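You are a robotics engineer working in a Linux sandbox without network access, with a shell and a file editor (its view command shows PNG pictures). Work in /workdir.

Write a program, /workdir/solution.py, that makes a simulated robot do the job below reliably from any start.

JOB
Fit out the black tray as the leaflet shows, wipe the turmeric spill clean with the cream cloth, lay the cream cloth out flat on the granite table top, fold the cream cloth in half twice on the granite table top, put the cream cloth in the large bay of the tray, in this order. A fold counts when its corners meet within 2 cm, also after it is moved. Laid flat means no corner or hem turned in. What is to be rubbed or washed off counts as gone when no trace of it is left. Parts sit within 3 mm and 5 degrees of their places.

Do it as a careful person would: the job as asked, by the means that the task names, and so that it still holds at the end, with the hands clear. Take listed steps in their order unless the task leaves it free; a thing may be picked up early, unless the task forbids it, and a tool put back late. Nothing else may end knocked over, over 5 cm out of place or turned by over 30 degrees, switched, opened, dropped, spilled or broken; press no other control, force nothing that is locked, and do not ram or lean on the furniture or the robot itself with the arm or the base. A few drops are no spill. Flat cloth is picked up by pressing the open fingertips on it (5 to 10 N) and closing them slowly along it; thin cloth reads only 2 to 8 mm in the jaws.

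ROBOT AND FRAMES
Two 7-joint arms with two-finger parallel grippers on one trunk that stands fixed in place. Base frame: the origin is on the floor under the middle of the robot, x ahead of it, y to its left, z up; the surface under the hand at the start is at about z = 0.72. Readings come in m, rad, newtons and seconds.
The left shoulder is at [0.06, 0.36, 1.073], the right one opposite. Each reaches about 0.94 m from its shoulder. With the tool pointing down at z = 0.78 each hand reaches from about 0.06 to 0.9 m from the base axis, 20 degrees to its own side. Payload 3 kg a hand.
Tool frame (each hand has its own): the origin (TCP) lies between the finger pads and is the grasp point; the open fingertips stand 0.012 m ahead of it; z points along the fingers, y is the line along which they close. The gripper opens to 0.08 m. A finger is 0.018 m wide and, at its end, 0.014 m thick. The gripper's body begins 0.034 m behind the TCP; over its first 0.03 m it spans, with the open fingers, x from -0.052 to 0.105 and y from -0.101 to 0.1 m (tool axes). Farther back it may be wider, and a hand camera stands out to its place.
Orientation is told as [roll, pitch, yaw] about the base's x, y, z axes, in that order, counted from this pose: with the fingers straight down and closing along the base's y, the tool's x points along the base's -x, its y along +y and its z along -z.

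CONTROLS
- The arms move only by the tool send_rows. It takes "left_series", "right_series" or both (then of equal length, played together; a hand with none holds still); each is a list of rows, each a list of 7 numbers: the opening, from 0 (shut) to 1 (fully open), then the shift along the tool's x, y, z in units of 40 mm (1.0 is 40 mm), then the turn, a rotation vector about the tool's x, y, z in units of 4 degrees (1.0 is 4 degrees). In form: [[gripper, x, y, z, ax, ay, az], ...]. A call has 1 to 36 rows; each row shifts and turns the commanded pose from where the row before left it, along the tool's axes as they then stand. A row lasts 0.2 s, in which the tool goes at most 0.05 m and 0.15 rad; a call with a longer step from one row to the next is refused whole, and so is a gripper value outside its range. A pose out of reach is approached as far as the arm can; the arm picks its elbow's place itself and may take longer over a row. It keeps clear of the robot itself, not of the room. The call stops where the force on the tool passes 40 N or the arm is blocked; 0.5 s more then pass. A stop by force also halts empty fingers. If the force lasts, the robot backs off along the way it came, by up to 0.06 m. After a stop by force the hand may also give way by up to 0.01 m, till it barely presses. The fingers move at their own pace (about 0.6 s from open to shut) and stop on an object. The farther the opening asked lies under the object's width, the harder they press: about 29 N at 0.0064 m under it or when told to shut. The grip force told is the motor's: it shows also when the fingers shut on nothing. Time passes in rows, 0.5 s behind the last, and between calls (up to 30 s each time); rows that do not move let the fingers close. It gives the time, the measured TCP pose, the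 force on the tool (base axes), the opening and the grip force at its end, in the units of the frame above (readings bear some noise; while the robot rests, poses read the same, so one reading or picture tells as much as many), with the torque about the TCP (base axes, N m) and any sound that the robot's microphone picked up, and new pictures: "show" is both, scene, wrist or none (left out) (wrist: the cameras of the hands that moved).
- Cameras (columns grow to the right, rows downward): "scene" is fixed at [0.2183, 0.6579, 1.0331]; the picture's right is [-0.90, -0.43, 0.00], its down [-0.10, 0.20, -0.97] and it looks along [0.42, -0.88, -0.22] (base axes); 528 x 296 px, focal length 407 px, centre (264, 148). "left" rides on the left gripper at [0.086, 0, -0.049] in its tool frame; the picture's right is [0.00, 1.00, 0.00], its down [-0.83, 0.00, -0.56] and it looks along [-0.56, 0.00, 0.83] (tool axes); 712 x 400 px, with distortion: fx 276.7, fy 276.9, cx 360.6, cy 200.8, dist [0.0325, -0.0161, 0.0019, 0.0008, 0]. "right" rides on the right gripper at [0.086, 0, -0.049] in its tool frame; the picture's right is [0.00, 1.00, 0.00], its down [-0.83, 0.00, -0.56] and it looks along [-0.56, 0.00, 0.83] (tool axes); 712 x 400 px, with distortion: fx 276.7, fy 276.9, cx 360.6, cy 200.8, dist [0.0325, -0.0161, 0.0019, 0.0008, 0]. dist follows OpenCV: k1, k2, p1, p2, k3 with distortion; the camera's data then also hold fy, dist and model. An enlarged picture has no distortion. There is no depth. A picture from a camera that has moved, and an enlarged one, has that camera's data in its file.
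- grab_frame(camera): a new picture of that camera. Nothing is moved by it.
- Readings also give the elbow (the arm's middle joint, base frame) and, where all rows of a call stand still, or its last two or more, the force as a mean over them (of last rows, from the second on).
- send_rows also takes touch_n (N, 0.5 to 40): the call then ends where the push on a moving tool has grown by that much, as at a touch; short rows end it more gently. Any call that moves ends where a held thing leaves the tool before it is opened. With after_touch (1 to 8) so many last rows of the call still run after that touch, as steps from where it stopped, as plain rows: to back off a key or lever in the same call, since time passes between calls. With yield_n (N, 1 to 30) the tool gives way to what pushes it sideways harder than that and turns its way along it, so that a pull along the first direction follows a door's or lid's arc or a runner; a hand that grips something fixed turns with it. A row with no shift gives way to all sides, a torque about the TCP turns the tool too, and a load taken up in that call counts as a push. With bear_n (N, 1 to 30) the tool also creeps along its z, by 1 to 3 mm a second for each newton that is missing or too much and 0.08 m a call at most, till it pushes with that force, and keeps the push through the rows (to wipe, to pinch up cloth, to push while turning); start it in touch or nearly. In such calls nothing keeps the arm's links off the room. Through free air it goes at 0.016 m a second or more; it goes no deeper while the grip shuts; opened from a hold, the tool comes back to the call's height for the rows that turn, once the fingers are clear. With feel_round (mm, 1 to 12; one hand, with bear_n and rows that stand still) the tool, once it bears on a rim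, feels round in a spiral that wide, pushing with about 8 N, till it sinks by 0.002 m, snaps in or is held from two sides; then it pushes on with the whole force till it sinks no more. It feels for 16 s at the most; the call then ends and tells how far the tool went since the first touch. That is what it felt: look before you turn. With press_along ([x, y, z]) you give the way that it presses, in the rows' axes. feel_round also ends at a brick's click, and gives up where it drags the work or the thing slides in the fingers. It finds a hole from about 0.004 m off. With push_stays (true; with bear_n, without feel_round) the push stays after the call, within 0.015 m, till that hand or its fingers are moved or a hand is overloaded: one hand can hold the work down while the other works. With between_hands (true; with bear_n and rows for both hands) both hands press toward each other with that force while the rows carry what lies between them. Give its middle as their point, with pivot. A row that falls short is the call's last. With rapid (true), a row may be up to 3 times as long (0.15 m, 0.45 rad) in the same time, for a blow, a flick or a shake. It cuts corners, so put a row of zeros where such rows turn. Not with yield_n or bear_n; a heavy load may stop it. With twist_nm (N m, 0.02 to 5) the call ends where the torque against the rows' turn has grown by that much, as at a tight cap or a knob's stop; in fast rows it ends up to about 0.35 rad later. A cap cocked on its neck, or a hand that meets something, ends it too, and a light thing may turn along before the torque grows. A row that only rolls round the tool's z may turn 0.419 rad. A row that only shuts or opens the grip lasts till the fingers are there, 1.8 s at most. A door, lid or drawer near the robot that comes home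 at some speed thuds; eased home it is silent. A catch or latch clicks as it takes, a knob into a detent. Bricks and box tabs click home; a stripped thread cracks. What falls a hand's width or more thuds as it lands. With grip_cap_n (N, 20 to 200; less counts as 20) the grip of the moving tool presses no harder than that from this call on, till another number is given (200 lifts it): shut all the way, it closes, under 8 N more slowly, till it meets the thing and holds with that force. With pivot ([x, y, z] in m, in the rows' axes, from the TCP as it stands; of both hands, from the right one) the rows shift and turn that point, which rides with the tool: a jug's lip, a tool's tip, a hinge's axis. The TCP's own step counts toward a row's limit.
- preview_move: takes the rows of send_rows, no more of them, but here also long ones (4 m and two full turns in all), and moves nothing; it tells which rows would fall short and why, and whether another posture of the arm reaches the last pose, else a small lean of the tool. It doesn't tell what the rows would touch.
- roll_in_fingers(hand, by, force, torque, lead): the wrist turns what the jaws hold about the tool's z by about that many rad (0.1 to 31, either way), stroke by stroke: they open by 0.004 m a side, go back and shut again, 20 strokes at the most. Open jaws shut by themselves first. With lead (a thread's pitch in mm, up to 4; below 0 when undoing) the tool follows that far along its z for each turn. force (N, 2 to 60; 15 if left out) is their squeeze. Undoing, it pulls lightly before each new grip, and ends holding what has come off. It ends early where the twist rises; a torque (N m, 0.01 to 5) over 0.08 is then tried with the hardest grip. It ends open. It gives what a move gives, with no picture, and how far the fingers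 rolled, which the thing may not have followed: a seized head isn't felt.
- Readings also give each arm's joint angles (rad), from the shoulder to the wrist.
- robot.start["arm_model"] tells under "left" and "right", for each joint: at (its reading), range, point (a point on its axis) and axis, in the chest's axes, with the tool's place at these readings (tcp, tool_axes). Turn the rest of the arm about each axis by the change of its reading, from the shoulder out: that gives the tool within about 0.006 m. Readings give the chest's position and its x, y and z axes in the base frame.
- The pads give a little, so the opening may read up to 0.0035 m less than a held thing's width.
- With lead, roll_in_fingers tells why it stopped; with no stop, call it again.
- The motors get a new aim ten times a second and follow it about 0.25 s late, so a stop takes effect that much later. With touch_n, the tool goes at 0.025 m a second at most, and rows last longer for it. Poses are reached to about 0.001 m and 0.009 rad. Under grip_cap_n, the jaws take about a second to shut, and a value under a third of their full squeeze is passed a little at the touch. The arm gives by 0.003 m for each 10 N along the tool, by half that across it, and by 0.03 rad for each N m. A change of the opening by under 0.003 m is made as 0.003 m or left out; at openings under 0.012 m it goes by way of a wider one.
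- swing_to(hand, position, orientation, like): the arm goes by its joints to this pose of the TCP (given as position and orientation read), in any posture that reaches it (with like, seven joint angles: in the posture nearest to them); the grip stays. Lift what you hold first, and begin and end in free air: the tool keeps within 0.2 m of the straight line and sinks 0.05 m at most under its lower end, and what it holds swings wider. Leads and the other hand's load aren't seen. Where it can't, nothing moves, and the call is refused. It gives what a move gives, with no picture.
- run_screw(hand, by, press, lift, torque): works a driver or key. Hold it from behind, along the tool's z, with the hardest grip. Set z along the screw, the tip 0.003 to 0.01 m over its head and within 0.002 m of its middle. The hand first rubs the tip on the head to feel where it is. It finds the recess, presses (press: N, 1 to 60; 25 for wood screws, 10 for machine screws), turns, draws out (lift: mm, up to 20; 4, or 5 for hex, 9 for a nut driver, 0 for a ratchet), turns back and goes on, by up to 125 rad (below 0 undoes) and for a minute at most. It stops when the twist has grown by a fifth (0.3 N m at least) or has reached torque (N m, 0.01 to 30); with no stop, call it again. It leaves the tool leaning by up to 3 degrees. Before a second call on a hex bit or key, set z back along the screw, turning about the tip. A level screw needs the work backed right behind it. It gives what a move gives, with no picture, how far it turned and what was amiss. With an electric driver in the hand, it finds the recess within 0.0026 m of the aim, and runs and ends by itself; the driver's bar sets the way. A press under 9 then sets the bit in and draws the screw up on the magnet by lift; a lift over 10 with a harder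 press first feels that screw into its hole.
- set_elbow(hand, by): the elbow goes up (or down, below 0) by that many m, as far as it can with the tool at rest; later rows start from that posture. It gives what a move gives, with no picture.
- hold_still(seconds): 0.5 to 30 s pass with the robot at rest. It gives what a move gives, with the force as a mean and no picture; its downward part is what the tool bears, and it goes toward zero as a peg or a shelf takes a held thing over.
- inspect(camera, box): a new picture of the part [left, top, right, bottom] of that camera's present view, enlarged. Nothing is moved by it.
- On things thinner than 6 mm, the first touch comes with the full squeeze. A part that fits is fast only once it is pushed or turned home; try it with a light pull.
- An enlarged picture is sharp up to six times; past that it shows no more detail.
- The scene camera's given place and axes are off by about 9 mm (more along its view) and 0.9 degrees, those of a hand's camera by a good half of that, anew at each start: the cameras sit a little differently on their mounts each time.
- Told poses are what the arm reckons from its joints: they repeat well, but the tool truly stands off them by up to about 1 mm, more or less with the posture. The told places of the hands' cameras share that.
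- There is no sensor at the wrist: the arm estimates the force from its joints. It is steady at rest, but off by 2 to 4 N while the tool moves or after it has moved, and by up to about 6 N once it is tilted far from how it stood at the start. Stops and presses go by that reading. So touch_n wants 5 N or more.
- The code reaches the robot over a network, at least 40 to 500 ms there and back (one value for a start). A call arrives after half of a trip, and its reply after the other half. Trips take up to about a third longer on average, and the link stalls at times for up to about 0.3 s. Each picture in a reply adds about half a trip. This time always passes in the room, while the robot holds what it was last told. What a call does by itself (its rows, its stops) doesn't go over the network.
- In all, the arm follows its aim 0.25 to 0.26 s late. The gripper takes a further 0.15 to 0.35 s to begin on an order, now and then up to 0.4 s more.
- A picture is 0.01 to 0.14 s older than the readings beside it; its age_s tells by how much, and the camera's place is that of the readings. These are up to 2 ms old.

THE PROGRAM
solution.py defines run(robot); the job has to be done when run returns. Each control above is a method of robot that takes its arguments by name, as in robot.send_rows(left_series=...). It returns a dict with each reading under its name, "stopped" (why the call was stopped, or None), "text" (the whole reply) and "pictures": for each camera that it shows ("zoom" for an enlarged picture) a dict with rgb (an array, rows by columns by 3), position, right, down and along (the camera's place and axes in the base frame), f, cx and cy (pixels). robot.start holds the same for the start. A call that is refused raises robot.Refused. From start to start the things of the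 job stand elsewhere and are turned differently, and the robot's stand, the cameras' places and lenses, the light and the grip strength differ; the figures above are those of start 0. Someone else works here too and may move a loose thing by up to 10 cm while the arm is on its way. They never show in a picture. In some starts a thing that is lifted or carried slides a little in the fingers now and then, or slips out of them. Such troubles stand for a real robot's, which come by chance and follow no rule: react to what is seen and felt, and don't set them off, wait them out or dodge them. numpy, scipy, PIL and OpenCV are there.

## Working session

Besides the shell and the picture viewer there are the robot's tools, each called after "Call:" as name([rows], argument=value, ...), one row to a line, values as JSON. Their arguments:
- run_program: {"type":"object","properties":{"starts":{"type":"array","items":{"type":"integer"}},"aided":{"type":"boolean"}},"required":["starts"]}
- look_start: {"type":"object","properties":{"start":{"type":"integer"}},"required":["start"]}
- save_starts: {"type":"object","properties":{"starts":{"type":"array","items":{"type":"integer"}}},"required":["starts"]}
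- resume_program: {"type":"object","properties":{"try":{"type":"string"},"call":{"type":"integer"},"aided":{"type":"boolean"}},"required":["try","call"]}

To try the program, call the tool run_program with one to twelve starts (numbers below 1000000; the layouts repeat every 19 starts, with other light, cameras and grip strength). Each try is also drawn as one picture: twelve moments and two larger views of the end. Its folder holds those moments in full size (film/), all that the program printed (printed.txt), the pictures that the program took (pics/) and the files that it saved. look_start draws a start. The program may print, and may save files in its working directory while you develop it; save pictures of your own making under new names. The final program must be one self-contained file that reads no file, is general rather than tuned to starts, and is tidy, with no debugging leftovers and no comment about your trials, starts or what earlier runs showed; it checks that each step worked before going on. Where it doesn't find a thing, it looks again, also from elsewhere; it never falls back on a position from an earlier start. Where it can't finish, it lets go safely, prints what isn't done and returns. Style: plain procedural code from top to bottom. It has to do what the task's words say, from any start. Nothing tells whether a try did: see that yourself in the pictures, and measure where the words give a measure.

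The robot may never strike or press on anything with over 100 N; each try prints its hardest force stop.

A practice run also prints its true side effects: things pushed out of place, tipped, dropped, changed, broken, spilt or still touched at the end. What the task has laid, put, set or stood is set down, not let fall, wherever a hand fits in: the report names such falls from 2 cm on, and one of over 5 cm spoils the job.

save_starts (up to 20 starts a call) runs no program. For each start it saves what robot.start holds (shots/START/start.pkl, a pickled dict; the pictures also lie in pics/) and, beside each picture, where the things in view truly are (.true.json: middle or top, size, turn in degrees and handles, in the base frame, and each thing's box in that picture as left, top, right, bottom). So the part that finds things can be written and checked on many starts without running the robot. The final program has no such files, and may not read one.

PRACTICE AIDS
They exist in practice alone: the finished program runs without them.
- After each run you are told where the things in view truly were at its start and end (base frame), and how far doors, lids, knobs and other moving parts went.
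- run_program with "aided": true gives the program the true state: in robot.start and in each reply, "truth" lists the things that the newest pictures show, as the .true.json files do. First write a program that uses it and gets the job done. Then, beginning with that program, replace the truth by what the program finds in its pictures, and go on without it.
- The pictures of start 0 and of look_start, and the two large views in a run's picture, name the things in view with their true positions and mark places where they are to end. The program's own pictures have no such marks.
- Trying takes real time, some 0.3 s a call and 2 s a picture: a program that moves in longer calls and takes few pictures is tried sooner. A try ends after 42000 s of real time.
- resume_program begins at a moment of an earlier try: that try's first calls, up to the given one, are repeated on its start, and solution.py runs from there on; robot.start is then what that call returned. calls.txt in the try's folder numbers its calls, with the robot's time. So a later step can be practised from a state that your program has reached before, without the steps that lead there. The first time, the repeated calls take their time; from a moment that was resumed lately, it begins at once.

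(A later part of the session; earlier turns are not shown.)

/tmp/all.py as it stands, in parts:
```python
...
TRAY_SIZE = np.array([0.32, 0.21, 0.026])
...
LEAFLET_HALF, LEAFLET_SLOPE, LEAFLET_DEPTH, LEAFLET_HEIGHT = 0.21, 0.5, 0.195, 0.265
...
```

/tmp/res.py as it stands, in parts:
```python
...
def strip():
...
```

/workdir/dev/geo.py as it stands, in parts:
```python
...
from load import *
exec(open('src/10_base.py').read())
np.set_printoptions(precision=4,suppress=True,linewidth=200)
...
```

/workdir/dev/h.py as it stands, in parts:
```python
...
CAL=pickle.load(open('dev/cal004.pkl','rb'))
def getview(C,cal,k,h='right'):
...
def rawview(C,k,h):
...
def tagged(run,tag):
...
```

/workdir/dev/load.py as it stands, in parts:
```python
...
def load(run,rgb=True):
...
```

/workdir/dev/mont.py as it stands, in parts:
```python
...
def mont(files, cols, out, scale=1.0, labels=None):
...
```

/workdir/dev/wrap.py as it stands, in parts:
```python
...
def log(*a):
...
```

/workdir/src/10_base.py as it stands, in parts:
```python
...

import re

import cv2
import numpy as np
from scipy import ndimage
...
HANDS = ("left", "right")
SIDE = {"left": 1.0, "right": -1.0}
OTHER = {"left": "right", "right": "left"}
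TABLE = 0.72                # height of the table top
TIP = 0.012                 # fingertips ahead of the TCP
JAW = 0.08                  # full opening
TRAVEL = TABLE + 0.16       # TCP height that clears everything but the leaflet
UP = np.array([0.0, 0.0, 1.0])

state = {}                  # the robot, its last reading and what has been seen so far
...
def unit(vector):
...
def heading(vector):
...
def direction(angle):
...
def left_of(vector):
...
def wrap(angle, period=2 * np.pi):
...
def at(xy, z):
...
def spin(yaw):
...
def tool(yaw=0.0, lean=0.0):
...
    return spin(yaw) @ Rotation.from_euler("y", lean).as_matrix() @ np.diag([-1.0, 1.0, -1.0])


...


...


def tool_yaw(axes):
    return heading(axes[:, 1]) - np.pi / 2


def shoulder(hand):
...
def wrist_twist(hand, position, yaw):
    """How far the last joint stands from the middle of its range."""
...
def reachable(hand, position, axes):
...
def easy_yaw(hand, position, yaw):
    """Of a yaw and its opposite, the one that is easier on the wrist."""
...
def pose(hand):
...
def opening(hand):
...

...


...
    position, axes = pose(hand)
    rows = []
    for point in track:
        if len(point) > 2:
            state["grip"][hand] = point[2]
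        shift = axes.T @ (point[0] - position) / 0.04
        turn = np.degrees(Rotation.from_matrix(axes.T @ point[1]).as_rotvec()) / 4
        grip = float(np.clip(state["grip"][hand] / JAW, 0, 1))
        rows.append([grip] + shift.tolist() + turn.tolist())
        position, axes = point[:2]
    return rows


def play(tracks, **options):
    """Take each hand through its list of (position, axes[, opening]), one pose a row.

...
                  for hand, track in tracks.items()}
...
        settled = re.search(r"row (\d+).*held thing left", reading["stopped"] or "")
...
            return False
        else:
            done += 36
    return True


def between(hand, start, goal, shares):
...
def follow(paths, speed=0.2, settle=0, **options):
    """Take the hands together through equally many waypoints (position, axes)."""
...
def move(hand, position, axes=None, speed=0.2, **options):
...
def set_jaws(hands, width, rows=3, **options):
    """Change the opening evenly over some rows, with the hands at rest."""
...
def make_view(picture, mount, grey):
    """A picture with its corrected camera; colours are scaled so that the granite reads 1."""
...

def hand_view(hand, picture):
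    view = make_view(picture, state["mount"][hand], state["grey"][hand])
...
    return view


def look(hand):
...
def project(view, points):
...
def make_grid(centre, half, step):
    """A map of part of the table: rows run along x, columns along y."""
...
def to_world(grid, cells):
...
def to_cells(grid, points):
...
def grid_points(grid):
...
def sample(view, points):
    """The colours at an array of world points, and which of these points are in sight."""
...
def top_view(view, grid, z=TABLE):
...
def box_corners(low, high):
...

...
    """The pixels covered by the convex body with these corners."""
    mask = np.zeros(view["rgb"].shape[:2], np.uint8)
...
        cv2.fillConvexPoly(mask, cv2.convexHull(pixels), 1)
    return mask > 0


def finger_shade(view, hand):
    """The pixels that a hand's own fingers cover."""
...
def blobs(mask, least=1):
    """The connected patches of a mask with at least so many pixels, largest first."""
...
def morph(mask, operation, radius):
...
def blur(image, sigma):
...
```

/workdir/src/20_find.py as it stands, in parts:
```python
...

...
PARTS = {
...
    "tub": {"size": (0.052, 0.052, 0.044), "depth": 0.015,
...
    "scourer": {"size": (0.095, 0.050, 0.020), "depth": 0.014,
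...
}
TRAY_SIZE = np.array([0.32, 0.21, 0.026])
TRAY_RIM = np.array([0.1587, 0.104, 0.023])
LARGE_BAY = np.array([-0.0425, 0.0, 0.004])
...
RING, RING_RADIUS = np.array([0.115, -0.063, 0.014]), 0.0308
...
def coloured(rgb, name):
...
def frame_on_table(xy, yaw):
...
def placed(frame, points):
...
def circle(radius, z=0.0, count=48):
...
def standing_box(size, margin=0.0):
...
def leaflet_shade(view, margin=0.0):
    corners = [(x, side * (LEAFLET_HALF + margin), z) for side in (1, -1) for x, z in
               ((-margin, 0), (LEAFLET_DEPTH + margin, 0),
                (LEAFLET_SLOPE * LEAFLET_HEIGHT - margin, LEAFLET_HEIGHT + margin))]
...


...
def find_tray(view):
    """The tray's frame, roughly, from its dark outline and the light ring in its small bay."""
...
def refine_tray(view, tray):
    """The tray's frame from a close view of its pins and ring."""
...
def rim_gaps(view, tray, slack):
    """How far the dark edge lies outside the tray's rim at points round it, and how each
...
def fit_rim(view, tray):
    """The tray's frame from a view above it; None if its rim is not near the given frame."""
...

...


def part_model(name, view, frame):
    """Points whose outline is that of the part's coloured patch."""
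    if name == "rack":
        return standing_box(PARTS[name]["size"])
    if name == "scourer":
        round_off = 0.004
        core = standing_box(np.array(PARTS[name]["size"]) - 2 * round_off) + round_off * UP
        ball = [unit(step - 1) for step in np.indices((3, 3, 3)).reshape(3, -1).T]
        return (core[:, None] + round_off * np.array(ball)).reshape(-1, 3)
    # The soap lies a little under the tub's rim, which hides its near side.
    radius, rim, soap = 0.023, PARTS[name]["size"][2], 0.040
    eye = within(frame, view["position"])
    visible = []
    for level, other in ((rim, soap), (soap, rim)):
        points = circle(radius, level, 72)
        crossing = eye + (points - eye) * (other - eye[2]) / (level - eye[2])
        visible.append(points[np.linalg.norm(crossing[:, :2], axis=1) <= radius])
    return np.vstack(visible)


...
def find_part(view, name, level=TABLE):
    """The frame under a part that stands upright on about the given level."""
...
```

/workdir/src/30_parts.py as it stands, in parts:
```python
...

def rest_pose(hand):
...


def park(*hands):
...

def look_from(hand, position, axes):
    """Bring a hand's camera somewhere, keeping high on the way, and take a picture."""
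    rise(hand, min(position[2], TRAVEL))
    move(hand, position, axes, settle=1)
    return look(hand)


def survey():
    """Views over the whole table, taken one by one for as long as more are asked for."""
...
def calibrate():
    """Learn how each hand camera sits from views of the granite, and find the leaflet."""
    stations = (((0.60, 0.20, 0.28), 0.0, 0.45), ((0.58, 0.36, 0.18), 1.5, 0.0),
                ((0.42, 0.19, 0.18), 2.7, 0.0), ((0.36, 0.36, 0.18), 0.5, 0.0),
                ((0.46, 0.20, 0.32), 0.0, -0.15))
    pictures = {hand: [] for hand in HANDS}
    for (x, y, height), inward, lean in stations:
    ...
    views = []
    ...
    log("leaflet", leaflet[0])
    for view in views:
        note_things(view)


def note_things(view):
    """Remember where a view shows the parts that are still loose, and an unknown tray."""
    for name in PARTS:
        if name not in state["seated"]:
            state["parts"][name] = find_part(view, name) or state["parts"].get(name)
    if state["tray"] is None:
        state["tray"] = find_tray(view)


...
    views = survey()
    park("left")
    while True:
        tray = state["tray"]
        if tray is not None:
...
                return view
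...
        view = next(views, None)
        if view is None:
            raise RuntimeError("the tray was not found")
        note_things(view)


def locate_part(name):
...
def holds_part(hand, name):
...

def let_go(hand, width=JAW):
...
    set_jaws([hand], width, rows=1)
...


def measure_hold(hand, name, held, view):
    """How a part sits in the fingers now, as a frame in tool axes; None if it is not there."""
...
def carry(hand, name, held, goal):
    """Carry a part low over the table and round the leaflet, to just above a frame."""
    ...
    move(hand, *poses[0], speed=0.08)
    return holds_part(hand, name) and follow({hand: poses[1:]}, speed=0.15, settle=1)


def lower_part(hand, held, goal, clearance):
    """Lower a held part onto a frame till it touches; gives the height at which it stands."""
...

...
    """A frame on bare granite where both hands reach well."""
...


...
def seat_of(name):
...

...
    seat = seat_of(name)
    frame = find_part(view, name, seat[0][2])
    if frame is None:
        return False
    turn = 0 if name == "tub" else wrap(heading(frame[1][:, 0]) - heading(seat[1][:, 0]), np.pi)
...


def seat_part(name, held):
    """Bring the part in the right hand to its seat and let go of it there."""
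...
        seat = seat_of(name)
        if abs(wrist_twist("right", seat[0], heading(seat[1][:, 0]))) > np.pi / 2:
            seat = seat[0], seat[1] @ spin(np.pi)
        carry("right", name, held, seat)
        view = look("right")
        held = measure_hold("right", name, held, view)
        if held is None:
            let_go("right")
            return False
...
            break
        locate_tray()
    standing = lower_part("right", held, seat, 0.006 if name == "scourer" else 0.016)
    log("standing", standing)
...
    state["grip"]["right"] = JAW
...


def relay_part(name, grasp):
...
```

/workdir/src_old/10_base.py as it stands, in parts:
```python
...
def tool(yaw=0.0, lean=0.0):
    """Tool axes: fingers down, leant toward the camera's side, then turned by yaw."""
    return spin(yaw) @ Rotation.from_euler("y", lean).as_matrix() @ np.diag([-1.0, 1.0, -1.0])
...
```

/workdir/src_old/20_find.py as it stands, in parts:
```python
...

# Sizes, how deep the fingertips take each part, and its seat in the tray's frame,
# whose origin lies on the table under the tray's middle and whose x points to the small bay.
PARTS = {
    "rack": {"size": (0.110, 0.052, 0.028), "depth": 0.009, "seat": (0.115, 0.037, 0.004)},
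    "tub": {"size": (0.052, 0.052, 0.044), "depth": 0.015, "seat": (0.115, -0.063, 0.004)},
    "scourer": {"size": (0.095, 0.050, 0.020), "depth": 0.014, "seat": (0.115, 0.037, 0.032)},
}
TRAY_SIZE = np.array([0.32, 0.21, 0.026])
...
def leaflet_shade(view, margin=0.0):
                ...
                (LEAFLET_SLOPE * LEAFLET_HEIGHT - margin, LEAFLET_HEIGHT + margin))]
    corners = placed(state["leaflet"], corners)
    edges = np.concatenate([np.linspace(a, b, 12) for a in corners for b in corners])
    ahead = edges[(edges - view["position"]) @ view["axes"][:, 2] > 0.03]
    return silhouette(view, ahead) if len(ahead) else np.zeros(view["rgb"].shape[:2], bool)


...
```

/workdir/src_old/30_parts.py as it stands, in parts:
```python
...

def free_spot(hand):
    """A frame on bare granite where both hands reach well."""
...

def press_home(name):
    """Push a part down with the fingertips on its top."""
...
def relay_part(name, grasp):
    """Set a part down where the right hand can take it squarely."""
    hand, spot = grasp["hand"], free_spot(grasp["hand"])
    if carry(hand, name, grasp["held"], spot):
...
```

```bash
cd /workdir && cat > dev/sub.py <<'E'
def sub(path,old,new):
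    s=open(path).read()
    assert s.count(old)==1,(path,s.count(old),old[:60])
    open(path,'w').write(s.replace(old,new))
def redef(path,name,new):
    "replace a top-level function"
    import re
    s=open(path).read()
    m=re.search(r'^def %s\(.*?(?=^\S(?<!\)))'%name,s+'\nX',re.S|re.M)
    a=m.start(); m2=re.compile(r'\n\n\n(?=\S)|\n*\Z').search(s,a); 
    end=m2.start()
    new=new.strip('\n')
    s=s[:a]+new+s[end:] if new else s[:a]+s[m2.end():]
    open(path,'w').write(s.rstrip('\n')+'\n')
E
python - <<'E'
import sys; sys.path.insert(0,'dev')
from sub import *
B='src/10_base.py'; F='src/20_find.py'; P='src/30_parts.py'
sub(B,'"""Tool axes: fingers down, leant toward the camera\'s side, then turned by yaw."""','"""Tool axes: fingers down, leant so that the camera rises, then turned by yaw."""')
sub(B,'def tool_yaw(axes):','''def tipped(axes, way, angle):
    """Tool axes with the wrist tipped over toward a direction on the table."""
    return Rotation.from_rotvec(angle * at(left_of(way), 0)).as_matrix() @ axes


def tips_at(point, axes):
    """The pose that brings the middle of the fingertips to a point."""
    return point - TIP * axes[:, 2], axes


def tool_yaw(axes):''')
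sub(B,'import cv2\n','import re\n\nimport cv2\n')
redef(B,'play','''
def play(tracks, **options):
    """Take each hand through its list of (position, axes[, opening]), one pose a row.

    Cloth that settles in the jaws stops a call as if it were lost; then the rest is played."""
    done, length = 0, min(len(track) for track in tracks.values())
    while done < length:
        series = {hand + "_series": make_rows(hand, track[done:done + 36])
                  for hand, track in tracks.items()}
        reading = state["reading"] = state["robot"].send_rows(**series, **options)
        settled = re.search(r"row (\\d+).*held thing left", reading["stopped"] or "")
        if settled and all(holds_cloth(hand) for hand in tracks):
            done += int(settled[1])
        elif reading["stopped"] or "out of reach" in reading["text"]:
            return False
        else:
            done += 36
    return True
''')
sub(B,'def play(tracks','''def holds_cloth(hand):
    return 0.001 < opening(hand) < 0.03


def make_rows(hand, track):
    position, axes = pose(hand)
    rows = []
    for point in track:
        if len(point) > 2:
            state["grip"][hand] = point[2]
        shift = axes.T @ (point[0] - position) / 0.04
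        turn = np.degrees(Rotation.from_matrix(axes.T @ point[1]).as_rotvec()) / 4
        grip = float(np.clip(state["grip"][hand] / JAW, 0, 1))
        rows.append([grip] + shift.tolist() + turn.tolist())
        position, axes = point[:2]
    return rows


def play(tracks''')
redef(B,'force','')
redef(B,'hand_view','''
def hand_view(hand, picture):
    view = make_view(picture, state["mount"][hand], state["grey"][hand])
    position, axes = pose(OTHER[hand])
    body = position + box_corners((-0.055, -0.105, -0.2), (0.11, 0.105, -0.03)) @ axes.T
    view["clear"] = ~(finger_shade(view, "left") | finger_shade(view, "right")
                      | silhouette(view, body))
    return view
''')
redef(B,'silhouette','''
def silhouette(view, corners):
    """The pixels covered by the convex body with these corners."""
    mask = np.zeros(view["rgb"].shape[:2], np.uint8)
    edges = np.linspace(corners[:, None], corners[None], 12).reshape(-1, 3)
    ahead = edges[(edges - view["position"]) @ view["axes"][:, 2] > 0.02]
    if len(ahead):
        pixels = np.clip(project(view, ahead), -20000, 20000).astype(np.int32)
        cv2.fillConvexPoly(mask, cv2.convexHull(pixels), 1)
    return mask > 0
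''')
sub(F,'''    corners = placed(state["leaflet"], corners)
    edges = np.concatenate([np.linspace(a, b, 12) for a in corners for b in corners])
    ahead = edges[(edges - view["position"]) @ view["axes"][:, 2] > 0.03]
    return silhouette(view, ahead) if len(ahead) else np.zeros(view["rgb"].shape[:2], bool)
''','''    return silhouette(view, placed(state["leaflet"], corners))
''')
sub(F,'[0.1595, 0.1045, 0.0228]','[0.1587, 0.104, 0.023]')
sub(F,'def part_model(','''def tray_in_place(view):
    """Whether a view from above the tray shows its rim about where it was."""
    rates, gaps = rim_gaps(view, state["tray"], 0.008)
    log("in place", abs(rates[:, :2]).sum(0))
    return abs(rates[:, :2]).sum(0).min() >= 6


def part_model(''')
redef(P,'rest_pose','''
def rest_pose(hand):
    return np.array([0.38, 0.44 * SIDE[hand], TABLE + 0.27]), tool()
''')
redef(P,'locate_tray','''
def locate_tray(lookout=(0.135, 0.005, 0.12), lean=0.0):
    """Measure the tray from a place above it, after a search if it is not there; gives the view."""
    views = survey()
    park("left")
    while True:
        tray = state["tray"]
        if tray is not None:
            over = placed(tray, lookout)
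            yaw = easy_yaw("right", over, heading(tray[1][:, 0]))
            view = look_from("right", over, tool(yaw, lean))
            rim = fit_rim(view, tray)
            if rim is not None:
                moved = np.linalg.norm(placed(rim, RING) - placed(tray, RING)) > 0.002
                by_pins = None if state["seated"] else refine_tray(view, rim)
                state["tray"] = by_pins or (rim if moved else tray)
                return view
            state["tray"] = None
        view = next(views, None)
        if view is None:
            raise RuntimeError("the tray was not found")
        note_things(view)
''')
redef(P,'let_go','''
def let_go(hand, width=JAW):
    """Open the jaws just so far, and wider as the hand rises."""
    set_jaws([hand], width, rows=1)
    state["grip"][hand] = width + 0.015
    move(hand, pose(hand)[0] + 0.03 * UP, speed=0.06)
''')
sub(P,'def free_spot(hand):','def free_spot():')
sub(P,'free_spot(grasp["hand"])','free_spot()')
redef(P,'press_home','')
redef(P,'part_is_seated','''
def part_is_seated(name, view):
    seat = seat_of(name)
    frame = find_part(view, name, seat[0][2])
    if frame is None:
        return False
    turn = 0 if name == "tub" else wrap(heading(frame[1][:, 0]) - heading(seat[1][:, 0]), np.pi)
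    log("seated", name, frame[0] - seat[0], np.degrees(turn))
    return np.linalg.norm(frame[0] - seat[0]) < PARTS[name]["play"] and abs(turn) < np.radians(3.5)
''')
redef(P,'seat_part','''
def seat_part(name, held):
    """Bring the part in the right hand to its seat and let go of it there."""
    for last in (False, True):
        seat = seat_of(name)
        if abs(wrist_twist("right", seat[0], heading(seat[1][:, 0]))) > np.pi / 2:
            seat = seat[0], seat[1] @ spin(np.pi)
        carry("right", name, held, seat)
        view = look("right")
        held = measure_hold("right", name, held, view)
        if held is None:
            let_go("right")
            return False
        if last or tray_in_place(view):
            break
        locate_tray()
    standing = lower_part("right", held, seat, 0.006 if name == "scourer" else 0.016)
    log("standing", standing)
    if standing > 0.004 and name != "scourer":
        standing -= pose("right")[0][2]
        play({"right": [pose("right")] * 4}, bear_n=15, feel_round=4)
        standing += pose("right")[0][2]
    let_go("right", PARTS[name]["size"][1] + (0.003 if name == "rack" else 0.008))
    state["grip"]["right"] = JAW
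    view = look_from("right", placed(seat, (PARTS[name]["size"][2] + 0.07) * UP),
                     tool(tool_yaw(pose("right")[1])))
    return standing < 0.005 and (tray_in_place(view) and part_is_seated(name, view)
                                 or part_is_seated(name, locate_tray()))
''')
sub(F,'''# Sizes, how deep the fingertips take each part, and its seat in the tray's frame,
# whose origin lies on the table under the tray's middle and whose x points to the small bay.
PARTS = {
    "rack": {"size": (0.110, 0.052, 0.028), "depth": 0.009, "seat": (0.115, 0.037, 0.004)},
    "tub": {"size": (0.052, 0.052, 0.044), "depth": 0.015, "seat": (0.115, -0.063, 0.004)},
    "scourer": {"size": (0.095, 0.050, 0.020), "depth": 0.014, "seat": (0.115, 0.037, 0.032)},
}''','''# For each part: its size, how deep the fingertips take it, its seat in the tray's frame, and
# how far off the seat it may look. The pins centre the rack and the ring centres the tub.
# The tray's frame lies on the table under its middle, with x pointing to the small bay.
PARTS = {
    "rack": {"size": (0.110, 0.052, 0.028), "depth": 0.008,
             "seat": (0.115, 0.037, 0.004), "play": 0.0035},
    "tub": {"size": (0.052, 0.052, 0.044), "depth": 0.015,
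            "seat": (0.115, -0.063, 0.004), "play": 0.0035},
    "scourer": {"size": (0.095, 0.050, 0.020), "depth": 0.014,
                "seat": (0.115, 0.037, 0.032), "play": 0.0022},
}''')
sub(P,'''    return holds_part(hand, name) and follow({hand: poses[1:]}, speed=0.15, settle=1)''','''    return holds_part(hand, name) and follow({hand: poses[1:]}, speed=0.15, settle=1)''')
E
cat src/*.py > /tmp/all.py && python -m py_compile /tmp/all.py && echo ok
```

```text
ok
```

```bash
cd /workdir && python - <<'E'
import sys; sys.path.insert(0,'dev')
from sub import *
P='src/30_parts.py'
redef(P,'note_things','''
def note_things(view):
    """Remember where a view shows the parts that are still loose, and an unknown tray."""
    state["tray"] = state["tray"] or find_tray(view)
    for name in set(PARTS) - state["seated"]:
        seat = state["tray"] and seat_of(name)
        frame = seat and find_part(view, name, seat[0][2])
        if frame is None or np.linalg.norm(frame[0] - seat[0]) > 0.03:
            frame = find_part(view, name)
        state["parts"][name] = frame or state["parts"].get(name)
''')
sub(P,'''    for view in views:
        note_things(view)
''','''    for view in views:
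        note_things(view)
    note_cloth(views)
''')
E
cat > src/40_see.py <<'E'


# ---------------------------------------------------------------- seeing cloth, spill and edge

SHEET = np.array([0.354, 0.279])        # the cloth, laid out
CLOTH_TOP = TABLE + 0.003
MAP = make_grid((0.58, 0.05), (0.39, 0.81), 0.0015)
CORNER_SIGNS = np.array([[1, 1], [-1, 1], [-1, -1], [1, -1]])


def warmth(rgb):
    """Cream, red and turmeric are warm; the granite, its shadows and its glare are not."""
    return rgb[..., 0] - rgb[..., 2]


def cloth_cells(view):
    """Which cells of the map a view shows as cloth, which as its red band, and which at all."""
    bare = {**view, "rgb": np.where(leaflet_shade(view, 0.004)[..., None], np.float32(1), view["rgb"])}
    rgb, seen = top_view(bare, MAP, CLOTH_TOP)
    red = coloured(rgb, "red") & seen
    rgb = blur(rgb, 0.8)
    warm = seen & (warmth(rgb) > 0.07 + 0.04 * rgb[..., 2])
    sure = morph(red | warm & (rgb[..., 2] > 1.35), cv2.MORPH_OPEN, 1)
    return warm & morph(sure, cv2.MORPH_DILATE, 5), red, seen


def largest_sheet(cells):
    """The largest patch of cloth, with its black stripes filled in."""
    patches = blobs(morph(morph(cells, cv2.MORPH_CLOSE, 10), cv2.MORPH_OPEN, 1), 2000)
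    return ndimage.binary_fill_holes(patches[0]) if patches else None


def middle_of(cells):
    points = to_world(MAP, np.argwhere(cells))
    return (points.min(0) + points.max(0)) / 2


def note_cloth(views):
    mask = largest_sheet(np.any([cloth_cells(view)[0] for view in views], axis=0))
    state["cloth"] = None if mask is None else middle_of(mask)


def look_down_on(spot, height=0.32):
    """A picture from above a spot on the table, by the hand on that side."""
    hand = "left" if spot[1] > 0.0 else "right"
    position, axes = at(spot, TABLE + height), tool(0, 0.3)
    position[0] = np.clip(position[0], 0.4, state["leaflet"][0][0] - 0.06)
    while not reachable(hand, position, axes) and position[0] > 0.4:
        position[:2] += 0.01 * unit(shoulder(hand)[:2] - position[:2])
    state["grip"][hand] = JAW
    travel({hand: (position, axes)})
    return look(hand)


def scan_cloth():
    """The cloth's outline, from as many views above it as it takes to see all of it."""
    places = [(0.55, 0.25), (0.55, -0.15), (0.5, 0.55), (0.7, 0.3), (0.55, -0.45)]
    spot, mask = state["cloth"], None
    found, red, seen = np.zeros((3, *MAP["shape"]), bool)
    for _ in range(5):
        news = cloth_cells(look_down_on(places.pop(0) if spot is None else spot))
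        found, red, seen = [old | new & ~seen for old, new in zip((found, red, seen), news)]
        mask, spot = largest_sheet(found), None
        if mask is None:
            continue
        cuts = blobs(morph(mask, cv2.MORPH_DILATE, 3) & ~seen, 4)
        if not cuts:
            break
        spot = middle_of(cuts[0])
    if mask is None:
        raise RuntimeError("the cloth was not found")
    state["cloth"] = middle_of(mask)
    return describe_cloth(mask, red)


def describe_cloth(mask, red):
    contour = max(cv2.findContours(mask.astype(np.uint8), cv2.RETR_EXTERNAL,
                                   cv2.CHAIN_APPROX_NONE)[0], key=len)
    inside, outside = (cv2.distanceTransform(cells.astype(np.uint8), cv2.DIST_L2, 5)
                       for cells in (mask, ~mask))
    return {"outline": to_world(MAP, contour[:, 0, ::-1]), "depth": (inside - outside) * MAP["step"],
            "centre": to_world(MAP, np.argwhere(mask).mean(0)),
            "red": to_world(MAP, np.argwhere(red & mask))}


def depth_in(cloth, points):
    """How far points lie inside the cloth's outline."""
    cells = to_cells(MAP, np.reshape(points, (-1, 2)))
    return ndimage.map_coordinates(cloth["depth"], cells.T, order=1, mode="nearest")


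def cloth_in_place(cloth, hand):
    """Whether a hand that hovers over the cloth still sees it where it was."""
    view = look(hand)
    found, _, seen = cloth_cells(view)
    distance = np.linalg.norm(grid_points(MAP) - view["position"][:2], axis=2)
    slant = distance / (view["position"][2] - TABLE)
    gone = ~morph(found | ~seen, cv2.MORPH_DILATE, 8) & (cloth["depth"] > 0.002 + 0.004 * slant)
    come = found & (cloth["depth"] < -0.01 - 0.025 * slant)
    log("unmoved", [int(np.sum(c & (slant < 2.2))) for c in (gone, come)])
    return np.sum((gone | come) & (slant < 2.2)) * MAP["step"] ** 2 < 0.0005


def outermost(cloth, way):
    """The point of the outline that reaches farthest in a direction."""
    reach = cloth["outline"] @ unit(way)
    return cloth["outline"][reach > reach.max() - 0.002].mean(0) + 0.002 * unit(way)


def corners_of(cloth, yaw):
    """The outline's four corners, anticlockwise from the one ahead and to the left of a yaw."""
    return np.array([outermost(cloth, way) for way in CORNER_SIGNS @ spin(yaw)[:2, :2].T])


def fit_sheet(cloth):
    """The yaw of the open sheet that best explains an outline, and where its corners would be."""
    best, most = None, -np.inf
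    for yaw in np.radians(np.arange(0, 180, 1.5)):
        axes = spin(yaw)[:2, :2]
        outline, red = cloth["outline"][::2] @ axes, cloth["red"][::66] @ axes
        for signs in CORNER_SIGNS:
            centre = signs * (np.percentile(outline * signs, 97, axis=0) - SHEET / 2)
            outside = (abs(outline - centre) - SHEET / 2).max(1)
            score = (np.exp(-(outside / 0.012) ** 2).sum() - 3 * np.sum(outside > 0.025)
                     + np.sum(abs(red[:, 1] - centre[1]) < 0.035))
            if score > most:
                best, most = (yaw, (centre + CORNER_SIGNS * SHEET / 2) @ axes.T), score
    return best


def bluntness(cloth, corner):
    """How far a corner falls short of the point where the hems beside it would meet."""
    first = np.linalg.norm(cloth["outline"] - corner, axis=1).argmin()
    outline = np.roll(cloth["outline"], -first, axis=0)
    normals, levels = [], []
    for half in np.array_split(outline, 2):
        hem = half[abs(np.linalg.norm(half - corner, axis=1) - 0.06) < 0.03]
        normals.append(np.linalg.svd(hem - hem.mean(0))[2][1])
        levels.append(normals[-1] @ hem.mean(0))
    return -depth_in(cloth, np.linalg.lstsq(np.array(normals), levels, rcond=None)[0])[0]


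def folded_yaw(cloth):
    """The direction from a folded cloth's open side to the red band on its first crease."""
    angle = np.radians(cv2.minAreaRect(cloth["outline"].astype(np.float32))[2])
    to_red = cloth["red"].sum(0) - len(cloth["red"]) * cloth["centre"]
    return max(angle + np.arange(4) * np.pi / 2, key=lambda yaw: direction(yaw) @ to_red)
E
cat > /tmp/a.py <<'E'
exec(open('dev/h.py').read())
ims=[];L=[]
state['leaflet']=frame_on_table((0.8416,-0.128),0)
import time
def draw(v,T,name):
    t=time.time(); f,red,seen=cloth_cells(v); m=largest_sheet(f); c=describe_cloth(m,red); yaw,ideal=fit_sheet(c); K=corners_of(c,yaw)
    print(name,'lack',np.round(-depth_in(c,ideal)*1000),'blunt',np.round([1000*bluntness(c,k) for k in K]),'sides',np.round(1000*np.linalg.norm(K-np.roll(K,-1,0),axis=1)),round(time.time()-t,2))
    g=make_grid(c['centre'],(0.23,0.2),0.001); rgb,seen=top_view(v,g,CLOTH_TOP)
    im=np.clip(rgb*75,0,255).astype(np.uint8)[...,::-1].copy()
    P=lambda p:np.round(to_cells(g,p)[...,::-1]).astype(np.int32)
    cv2.polylines(im,[P(c['outline'])],True,(0,255,0),1); cv2.polylines(im,[P(ideal)],True,(255,200,0),1)
    for k in K: cv2.circle(im,tuple(P(k)),4,(0,0,255),2)
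    ims.append(np.ascontiguousarray(im[::-1,::-1])); L.append(name)
for run in sorted(glob.glob('runs/019_*'))[:9]:
    run=run[5:]; C=load(run)
    for k in tagged(run,'free'): draw(rawview(C,k,'left'),None,run[9:])
for run in ['004_start19','004_start21','004_start32']:
    C=load(run); ks=[k for k,c in enumerate(C) if 'left' in c[2]['pictures']]
    state['leaflet']=frame_on_table((0.88,0),0)
    draw(getview(C,CAL['runs/'+run],ks[4],'left'),None,run[9:])
mont(ims,4,'view/a.png',0.8,L)
E
python /tmp/a.py
```

```text
114 lack [10. 20. -2.  7.] blunt [-0. 10. -5. -0.] sides [354. 266. 361. 278.] 0.63
133 lack [ 4.  6. 16. 59.] blunt [-6. -2. -2.  2.] sides [345. 267. 289. 270.] 0.38
152 lack [ 2.  5. 15. 30.] blunt [-4. -2. -1.  9.] sides [348. 269. 342. 254.] 0.44
171 lack [-9.  3. 12. 56.] blunt [-5. -1.  1. -3.] sides [362. 279. 284. 286.] 0.47
190 lack [45. 10. 10. 52.] blunt [-1.  9.  7. 17.] sides [304. 270. 284. 273.] 0.23
209 lack [-9.  6.  8. 33.] blunt [ 7. -0. -0.  6.] sides [369. 287. 317. 286.] 0.24
228 lack [ 4. 33. 32. 16.] blunt [10. -2.  2.  8.] sides [313. 286. 330. 271.] 0.23
247 lack [-3.  3.  7. 50.] blunt [-9. -0.  0. -1.] sides [352. 279. 301. 278.] 0.22
38 lack [15. 57. 52. 21.] blunt [10. -1. -1. 11.] sides [290. 269. 305. 246.] 0.21
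19 lack [  3. 167.  49.  90.] blunt [ 4.  3. 21.  3.] sides [172. 312. 208. 277.] 0.39
21 lack [  3. 167.  51.  92.] blunt [ 5.  5. -1. -3.] sides [172. 300. 210. 277.] 0.27
32 lack [  3. 167.  83.  92.] blunt [ 3.  5. 79. -1.] sides [172. 286. 176. 270.] 0.27
```

View /workdir/view/a.png

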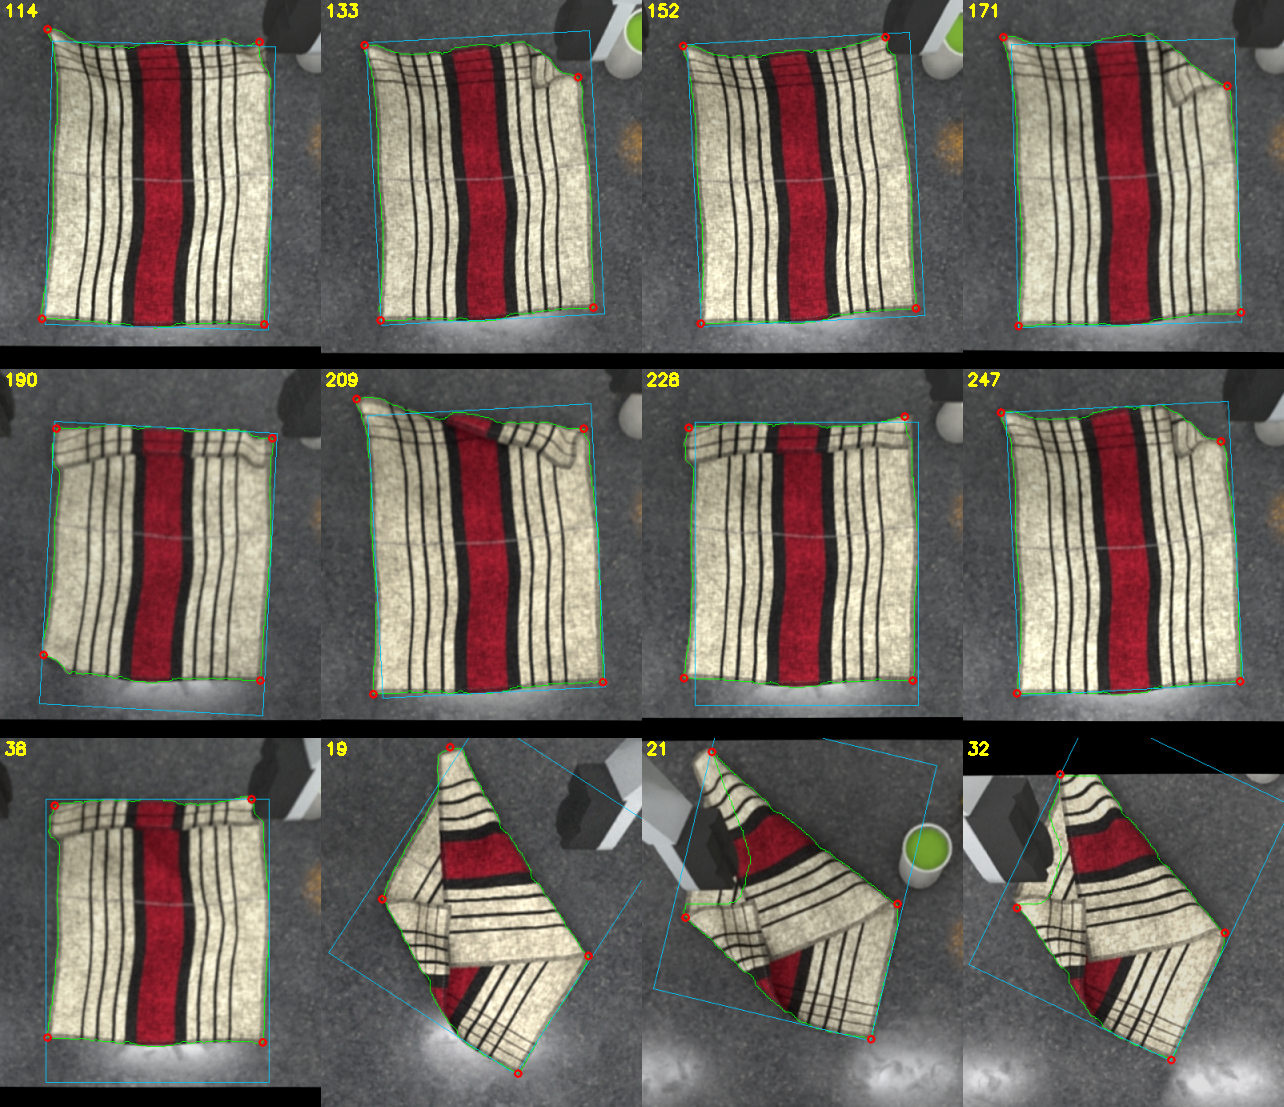

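```bash
cd /workdir && python - <<'E'
import sys; sys.path.insert(0,'dev')
from sub import *
P='src/30_parts.py'; S='src/40_see.py'; B='src/10_base.py'
sub(B,'UP = np.array','HOVER = TABLE + 0.075       # TCP height that clears the cloth\nUP = np.array')
sub(P,'def look_from(','''def travel(goals):
    """Lift the hands off the cloth, take some of them to new poses and park the other."""
    low = {hand: [(at(pose(hand)[0], HOVER), pose(hand)[1])]
           for hand in HANDS if pose(hand)[0][2] < HOVER - 0.01}
    if low:
        follow(low, speed=0.12)
    goals = {hand: goals.get(hand, rest_pose(hand)) for hand in HANDS}
    return follow({hand: [goal] for hand, goal in goals.items()}, speed=0.24, settle=1)


def look_from(''')
redef(S,'outermost','''
def outermost(cloth, way, band=0.002):
    """The middle of that part of the outline which reaches farthest in a direction."""
    reach = cloth["outline"] @ unit(way)
    return cloth["outline"][reach > reach.max() - band].mean(0) + 0.002 * unit(way)
''')
sub(S,'def bluntness(','''def shortfall(cloth, corner):
    """How far the outline stays back from where a corner should be, and the way out to it."""
    ways = circle(1.0, count=120)[:, :2]
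    gaps = ways @ corner - (cloth["outline"] @ ways.T).max(0)
    return gaps.max(), ways[gaps.argmax()]


def bluntness(''')
open(S,'a').write('''

def find_stain(view, spot, half, faintest):
    """The points of bare table round a spot that are tinted with turmeric."""
    cloth = morph(morph(cloth_cells(view)[0], cv2.MORPH_CLOSE, 10), cv2.MORPH_DILATE, 10)
    points = np.dstack([grid_points(MAP), np.full(MAP["shape"], TABLE)])
    tray = placed(state["tray"], standing_box(TRAY_SIZE * [1, 1, 2], 0.012))
    clear = view["clear"] & ~leaflet_shade(view, 0.015) & ~silhouette(view, tray)
    rgb, seen = sample({**view, "clear": clear}, points)
    bare = morph(seen, cv2.MORPH_ERODE, 3) & ~cloth & (abs(points[..., :2] - spot) < half).all(2)
    tint = blur(warmth(rgb) / np.maximum(rgb.mean(2), 1), 1.5)
    stained = bare & (tint > np.median(tint[bare]) + faintest)
    log("stain", stained.sum(), bare.sum(), np.percentile(tint[bare], [0, 1, 50, 99, 99.9, 100]))
    return points[morph(stained, cv2.MORPH_OPEN, 1)][:, :2]


def find_table_edge():
    """The y of the table's left edge: only the table top looks the same from two places."""
    grid = make_grid((0.47, 0.62), (0.09, 0.28), 0.001)
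    ys = grid_points(grid)[0, :, 1]
    edge, maps = 0.5, []
    for x, back in ((0.44, 0.1), (0.5, 0.0), (0.46, 0.04), (0.5, 0.02)):
        travel({"left": (np.array([x, edge - back, TABLE + 0.17]), tool(0, 0.3))})
        rgb, seen = top_view(look("left"), grid)
        grey = np.log(np.maximum(rgb.mean(2), 0.1))
        maps.append(np.clip(blur(grey, 1) - blur(grey, 3), -0.03, 0.03) * seen)
        if len(maps) < 2:
            continue
        a, b = (np.gradient(speckle, axis=0) for speckle in maps[-2:])
        likeness = (a * b).sum(0) / np.sqrt((a * a).sum(0) * (b * b).sum(0) + 1e-12)
        before, edge = edge, ys[np.cumsum(likeness - 0.4 * np.percentile(likeness, 90)).argmax()]
        steps = abs(np.median(np.gradient(blur(grey, 1), axis=1), axis=0)) * (abs(ys - edge) < 0.012)
        log("edge", edge, ys[steps.argmax()], steps.max(), np.percentile(likeness, 90))
        if len(maps) > 2 and abs(edge - before) < 0.03 and steps.max() > 0.02:
            return ys[steps.argmax()]
    raise RuntimeError("the table's edge was not found")
''')
E
cat > src/50_cloth.py <<'E'


# ---------------------------------------------------------------- handling the cloth

STROKE = TABLE + TIP + 0.005            # TCP height at which the fingertips catch a flap


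def room():
    """The x of the leaflet's front and the y of the tray's left side."""
    front = placed(state["leaflet"], [(0, side * LEAFLET_HALF, 0) for side in (1, -1)])
    return front[:, 0].min(), placed(state["tray"], standing_box(TRAY_SIZE))[:, 1].max()


def press_margin(hand, points):
    """How well a hand can press on all of some points; below zero it cannot."""
    spans = np.linalg.norm(np.array(points) - shoulder(hand)[:2], axis=1)
    return min(0.785 - spans.max(), 0.3 * (spans.min() - 0.33))


def best_hand(points):
    return max(HANDS, key=lambda hand: press_margin(hand, points))


def come_down(cloth, spots, height=TABLE + TIP + 0.006):
    """Lower hands to their spots (xy, axes, opening), unless the cloth has been moved."""
    for hand, (_, _, width) in spots.items():
        state["grip"][hand] = width
    if not travel({hand: (at(xy, HOVER), axes) for hand, (xy, axes, _) in spots.items()}):
        return False
    return cloth_in_place(cloth, next(iter(spots))) and follow(
        {hand: [(at(xy, height), axes)] for hand, (xy, axes, _) in spots.items()}, 0.08, settle=1)


def slide_cloth(cloth, route, width=0.06, force=8):
    """Press two fingertips on the cloth and take it along a route of (xy, turn so far)."""
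    hand = best_hand([xy for xy, _ in route])
    home = shoulder(hand)[:2]
    yaw = heading(route[0][0] + route[-1][0] - 2 * home) - SIDE[hand] * np.pi / 4 - route[-1][1] / 2
    if not come_down(cloth, {hand: (route[0][0], tool(yaw), width)}):
        return False
    play({hand: [pose(hand)] * 5}, bear_n=force)
    height = pose(hand)[0][2]
    arrived = follow({hand: [(at(xy, height), tool(yaw + turn)) for xy, turn in route[1:]]},
                     speed=0.12, bear_n=force)
    state["cloth"] = pose(hand)[0][:2] + spin(route[-1][1])[:2, :2] @ (state["cloth"] - route[0][0])
    return arrived


def shift_cloth(cloth, mark, goal, turn, width=0.06):
    """Slide the cloth so that a mark on it comes to a goal, or as near as one hand can."""
    start = cloth["centre"]
    if depth_in(cloth, start)[0] < 0.045:
        start = to_world(MAP, np.unravel_index(cloth["depth"].argmax(), MAP["shape"]))
    end = goal + spin(turn)[:2, :2] @ (start - mark)
    if press_margin(best_hand([start, end]), [start, end]) < 0:
        end = np.array([0.55, 0.05])
    home = shoulder(best_hand([start, end]))[:2]
    halfway = (start + end) / 2 - home
    halfway *= max(1, min(0.46 / np.linalg.norm(halfway), 1 + 0.4 * np.linalg.norm(end - start)))
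    width = np.clip(2 * depth_in(cloth, start)[0] - 0.05, 0.0, width)
    slide_cloth(cloth, [(start, 0), (home + halfway, turn / 2), (end, turn)], width)


def stroke_open(cloth, way, depth):
    """Sweep the fingertips outward under a turned-in corner."""
    fold = outermost(cloth, way, 0.012)
    start, end = fold - (depth + 0.005) * way, fold + 0.8 * depth * way
    hand = best_hand([start, end])
    yaw = easy_yaw(hand, fold, heading(way))
    if come_down(cloth, {hand: (start, tool(yaw), 0.004)}, STROKE):
        move(hand, at(end, STROKE), speed=0.12)


def smooth_right_hem(cloth, corners):
    """Pin the middle of the cloth with the left hand and stroke over the hem with the right.

    The corners are those of the left hem."""
    across = unit(corners[1] - corners[0])
    out = -left_of(across)
    pin = np.mean(corners, axis=0) + 0.14 * out
    ends = [pin + (SHEET[0] - 0.12) * out + side * across for side in (-0.14, 0.0, 0.14)]
    starts = [pin + 0.5 * (end - pin) for end in ends]
    axes = tool(heading(out) + np.pi)
    spots = {"right": (starts[0], axes, 0.004), "left": (pin, tool(heading(out)), 0.07)}
    if not come_down(cloth, spots):
        return False
    play({"left": [pose("left")] * 5}, bear_n=12, push_stays=True)
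    path = []
    for start, end in zip(starts, ends):
        path += [at(start, STROKE + 0.03), at(start, STROKE - 0.001), at(start, STROKE - 0.001),
                 at(end, STROKE - 0.001), at(end, STROKE + 0.04)]
    return follow({"right": [(point, axes) for point in path[1:]]}, speed=0.12)


def bar(stations, speed=0.2, settle=0):
    """Move both hands as the ends of a bar, through stations (middle, z, way, span, lean)."""
    return follow({hand: [(at(middle + SIDE[hand] * span / 2 * left_of(direction(way)), z),
                           tipped(tool(way - SIDE[hand] * np.pi / 2), direction(way), lean))
                          for middle, z, way, span, lean in stations] for hand in HANDS},
                  speed, settle)


def bar_now():
    left, right = (pose(hand)[0][:2] for hand in HANDS)
    return (left + right) / 2, heading(left - right) - np.pi / 2, np.linalg.norm(left - right)


def pinch_corners(cloth, left, right, ahead, width):
    """Pinch up the cloth beside two corners, so far ahead of them; both hands or none."""
    across = unit(left - right)
    spots = {hand: (corner - SIDE[hand] * 0.016 * across - ahead * left_of(across),
                    tool(heading(-SIDE[hand] * across)), width)
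             for hand, corner in zip(HANDS, (left, right))}
    if not come_down(cloth, spots):
        return False
    play({hand: [pose(hand)] * 6 for hand in HANDS}, bear_n=8, grip_cap_n=200)
    for _ in range(3):
        if set_jaws(HANDS, 0.0, rows=int(max(map(opening, HANDS)) / 0.006) + 2, bear_n=8):
            break
    log("WIDTH", *map(opening, HANDS))
    if all(map(holds_cloth, HANDS)):
        follow({hand: [(pose(hand)[0] + 0.015 * UP, pose(hand)[1])] for hand in HANDS}, speed=0.06)
    log("WIDTH", *map(opening, HANDS))
    if all(map(holds_cloth, HANDS)):
        return True
    set_jaws(HANDS, width, rows=1)
    return False


def lay_down():
    """Set down whatever the hands still hold of the cloth, drawing it out as it sinks."""
    holding = [hand for hand in HANDS if holds_cloth(hand)]
    if holding:
        x, _, z = pose(holding[0])[0]
        step = np.array([np.clip(room()[0] - 0.16 - x, 0, z - STROKE), 0, STROKE + 0.02 - z])
        follow({hand: [(pose(hand)[0] + step, pose(hand)[1])] for hand in holding}, speed=0.15)
        state["cloth"] = pose(holding[0])[0][:2] - step[:2] / 2
    set_jaws(HANDS, 0.05, rows=1)


def hang_and_drape():
    """Let the cloth hang open from both hands, then draw it out on the table."""
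    middle, way, span = bar_now()
    end = np.array([min(0.685, room()[0] - 0.145), middle[1]])
    stations = [(middle + 0.05 * direction(way), TABLE + 0.16, way, span, 0)]
    for back, height, lean in ((0.225, 0.36, 0), (0.355, 0.36, 0), (0.315, 0.325, 0),
                               (0.235, 0.27, 0), (0.035, 0.06, 0.3), (0, 0.03, 0.3)):
        stations.append((end - (back, 0), TABLE + height, 0, span + 0.002, lean))
    if not (bar(stations[:3], settle=4) and bar(stations[3:])):
        lay_down()
        return
    set_jaws(HANDS, 0.04, rows=1)
    bar([(end + (0.025, 0), TABLE + 0.1, 0, span, 0.15)], speed=0.12)
    state["cloth"] = end - (0.15, 0)


# ---------------------------------------------------------------- wiping

def plan_wipe(cloth, low, high):
    """Where to press on the cloth and how to turn it, so that it stays clear of everything
    while that point goes over a box on the table."""
    front, tray_side = room()
    points = to_world(MAP, 7 * np.argwhere(cloth["depth"][::7, ::7] > 0.55 * cloth["depth"].max()))
    options = []
    for turn in np.linspace(-1.6, 1.6, 17):
        reach = (cloth["outline"][::6] - points[:, None]) @ spin(turn)[:2, :2].T
        excess = np.c_[high[0] + reach[..., 0].max(1) - front + 0.02,
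                       (0.29, tray_side + 0.02) - low - reach.min(1)]
        costs = (5 * excess.clip(0).sum(1) + np.linalg.norm(points - cloth["centre"], axis=1)
                 + 0.01 * abs(turn))
        options.append((costs.min(), points[costs.argmin()], turn))
    log("wipe plan", min(options, key=lambda option: option[0]), cloth["centre"], low, high)
    return min(options, key=lambda option: option[0])[1:]


def scrub(low, high):
    """Rub the cloth to and fro over a box on the table, then slide it off to the left."""
    xs = np.linspace(low[0], high[0], int((high[0] - low[0]) / 0.02) + 2)
    lanes = [np.array([x, y]) for x in xs for y in (high[1], low[1], high[1])]
    aside = np.array([xs.mean() - 0.03, high[1] + 0.17])
    for _ in range(5):
        cloth = scan_cloth()
        press, turn = plan_wipe(cloth, low, high)
        points = [press] + lanes + [aside]
        if press_margin(best_hand(points), points) < min(0, press_margin(best_hand(lanes), lanes)):
            shift_cloth(cloth, press, (lanes[0] + aside) / 2, turn)
        elif slide_cloth(cloth, [(press, 0)] + [(xy, turn) for xy in points[1:]], 0.03, 15):
            return
    raise RuntimeError("the cloth could not be rubbed over the spill")


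def wipe_spill():
    for spot in ((0.58, room()[1] + 0.22), (0.6, 0.25), (0.6, -0.25), (0.42, 0.0)):
        stain = find_stain(look_down_on(spot), spot, (0.2, 0.3), 0.12)
        if len(stain) > 100:
            break
    else:
        raise RuntimeError("the spill was not found")
    stain = stain[np.linalg.norm(stain - np.median(stain, axis=0), axis=1) < 0.12]
    spot, half = (stain.min(0) + stain.max(0)) / 2, np.ptp(stain, axis=0) / 2 + 0.04
    for _ in range(4):
        scrub(stain.min(0) - 0.015, stain.max(0) + 0.015)
        stain = find_stain(look_down_on(spot, 0.18), spot, half, 0.07)
        if not len(stain):
            return
    raise RuntimeError("traces of the spill are left")


# ---------------------------------------------------------------- laying the cloth flat

def lies_flat(cloth, yaw):
    """Whether the outline has the four full sides and sharp corners of the open cloth."""
    corners = corners_of(cloth, yaw)
    sides = np.linalg.norm(corners - np.roll(corners, -1, axis=0), axis=1)
    log("flat", np.round(1000 * (sides - np.tile(SHEET, 2))), (sides > 0.2).all() and np.round([1000 * bluntness(cloth, c) for c in corners]))
    return ((sides > np.tile(SHEET, 2) - 0.018).all()
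            and all(bluntness(cloth, corner) < 0.008 for corner in corners))


def open_by_hem(cloth, yaw, ideal, strokes_left):
    """Take one step toward hanging the cloth by its best hem; tells which step it was."""
    front, tray_side = room()
    corners = corners_of(cloth, yaw)
    lacks = [shortfall(cloth, corner) for corner in ideal]
    turns = [wrap(np.pi / 2 - heading(ideal[i - 1] - ideal[i])) for i in range(4)]
    right = min(range(4), key=lambda i: max(lacks[i - 1][0], lacks[i][0], 0.02)
                + 0.04 * (i % 2) + 0.002 * abs(turns[i]))
    hem = (ideal[right - 1] + ideal[right]) / 2
    goal = np.array([min(0.47, front - 0.375), max(0.04, tray_side + 0.24)])
    depth, way = max(lacks[right - 1], lacks[right], key=lambda lack: lack[0])
    if np.abs((hem - goal) * (1, 0.5)).max() > 0.025 or abs(turns[right]) > 0.35:
        shift_cloth(cloth, hem, goal, turns[right])
    elif depth > 0.035 and strokes_left:
        stroke_open(cloth, way, min(depth, 0.1))
        return "stroke"
    elif pinch_corners(cloth, *spread_apart(corners[right - 1], corners[right]), 0.028, 0.045):
        hang_and_drape()
        return "drape"
    return None


def spread_apart(left, right):
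    """Two points, moved apart if need be so that there is room for both hands."""
    more = max(0, 0.16 - np.linalg.norm(left - right)) / 2 * unit(left - right)
    return left + more, right - more


def lay_flat():
    """Open the cloth out, its length across the robot's front; gives its outline."""
    front, tray_side = room()
    place = np.array([min(0.585, front - 0.26), max(0.1, tray_side + 0.33)])
    strokes_left, smoothings = 2, 0
    for _ in range(24):
        cloth = scan_cloth()
        yaw, ideal = fit_sheet(cloth)
        worst = max(shortfall(cloth, corner)[0] for corner in ideal)
        turn = wrap(np.pi / 2 - yaw + 0.7, np.pi) - 0.7
        log("sheet", cloth["centre"], yaw, [round(shortfall(cloth, c)[0], 3) for c in ideal], smoothings)
        if worst < 0.1 and (np.linalg.norm(cloth["centre"] - place) > 0.03 or abs(turn) > 0.15) and smoothings < 3:
            shift_cloth(cloth, cloth["centre"], place, 1.04 * turn, JAW)
        elif worst < 0.1 and smoothings and lies_flat(cloth, yaw):
            return cloth
        elif worst < 0.1 and smoothings < 3:
            corners = corners_of(cloth, 0)
            smoothings += smooth_right_hem(cloth, (corners[1], corners[0]))
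        else:
            step = open_by_hem(cloth, yaw, ideal, strokes_left)
            strokes_left -= step == "stroke"
            if step == "drape":
                strokes_left, smoothings = 2, 0
    raise RuntimeError("the cloth would not lie flat")
E
```

```text
(no output)
```

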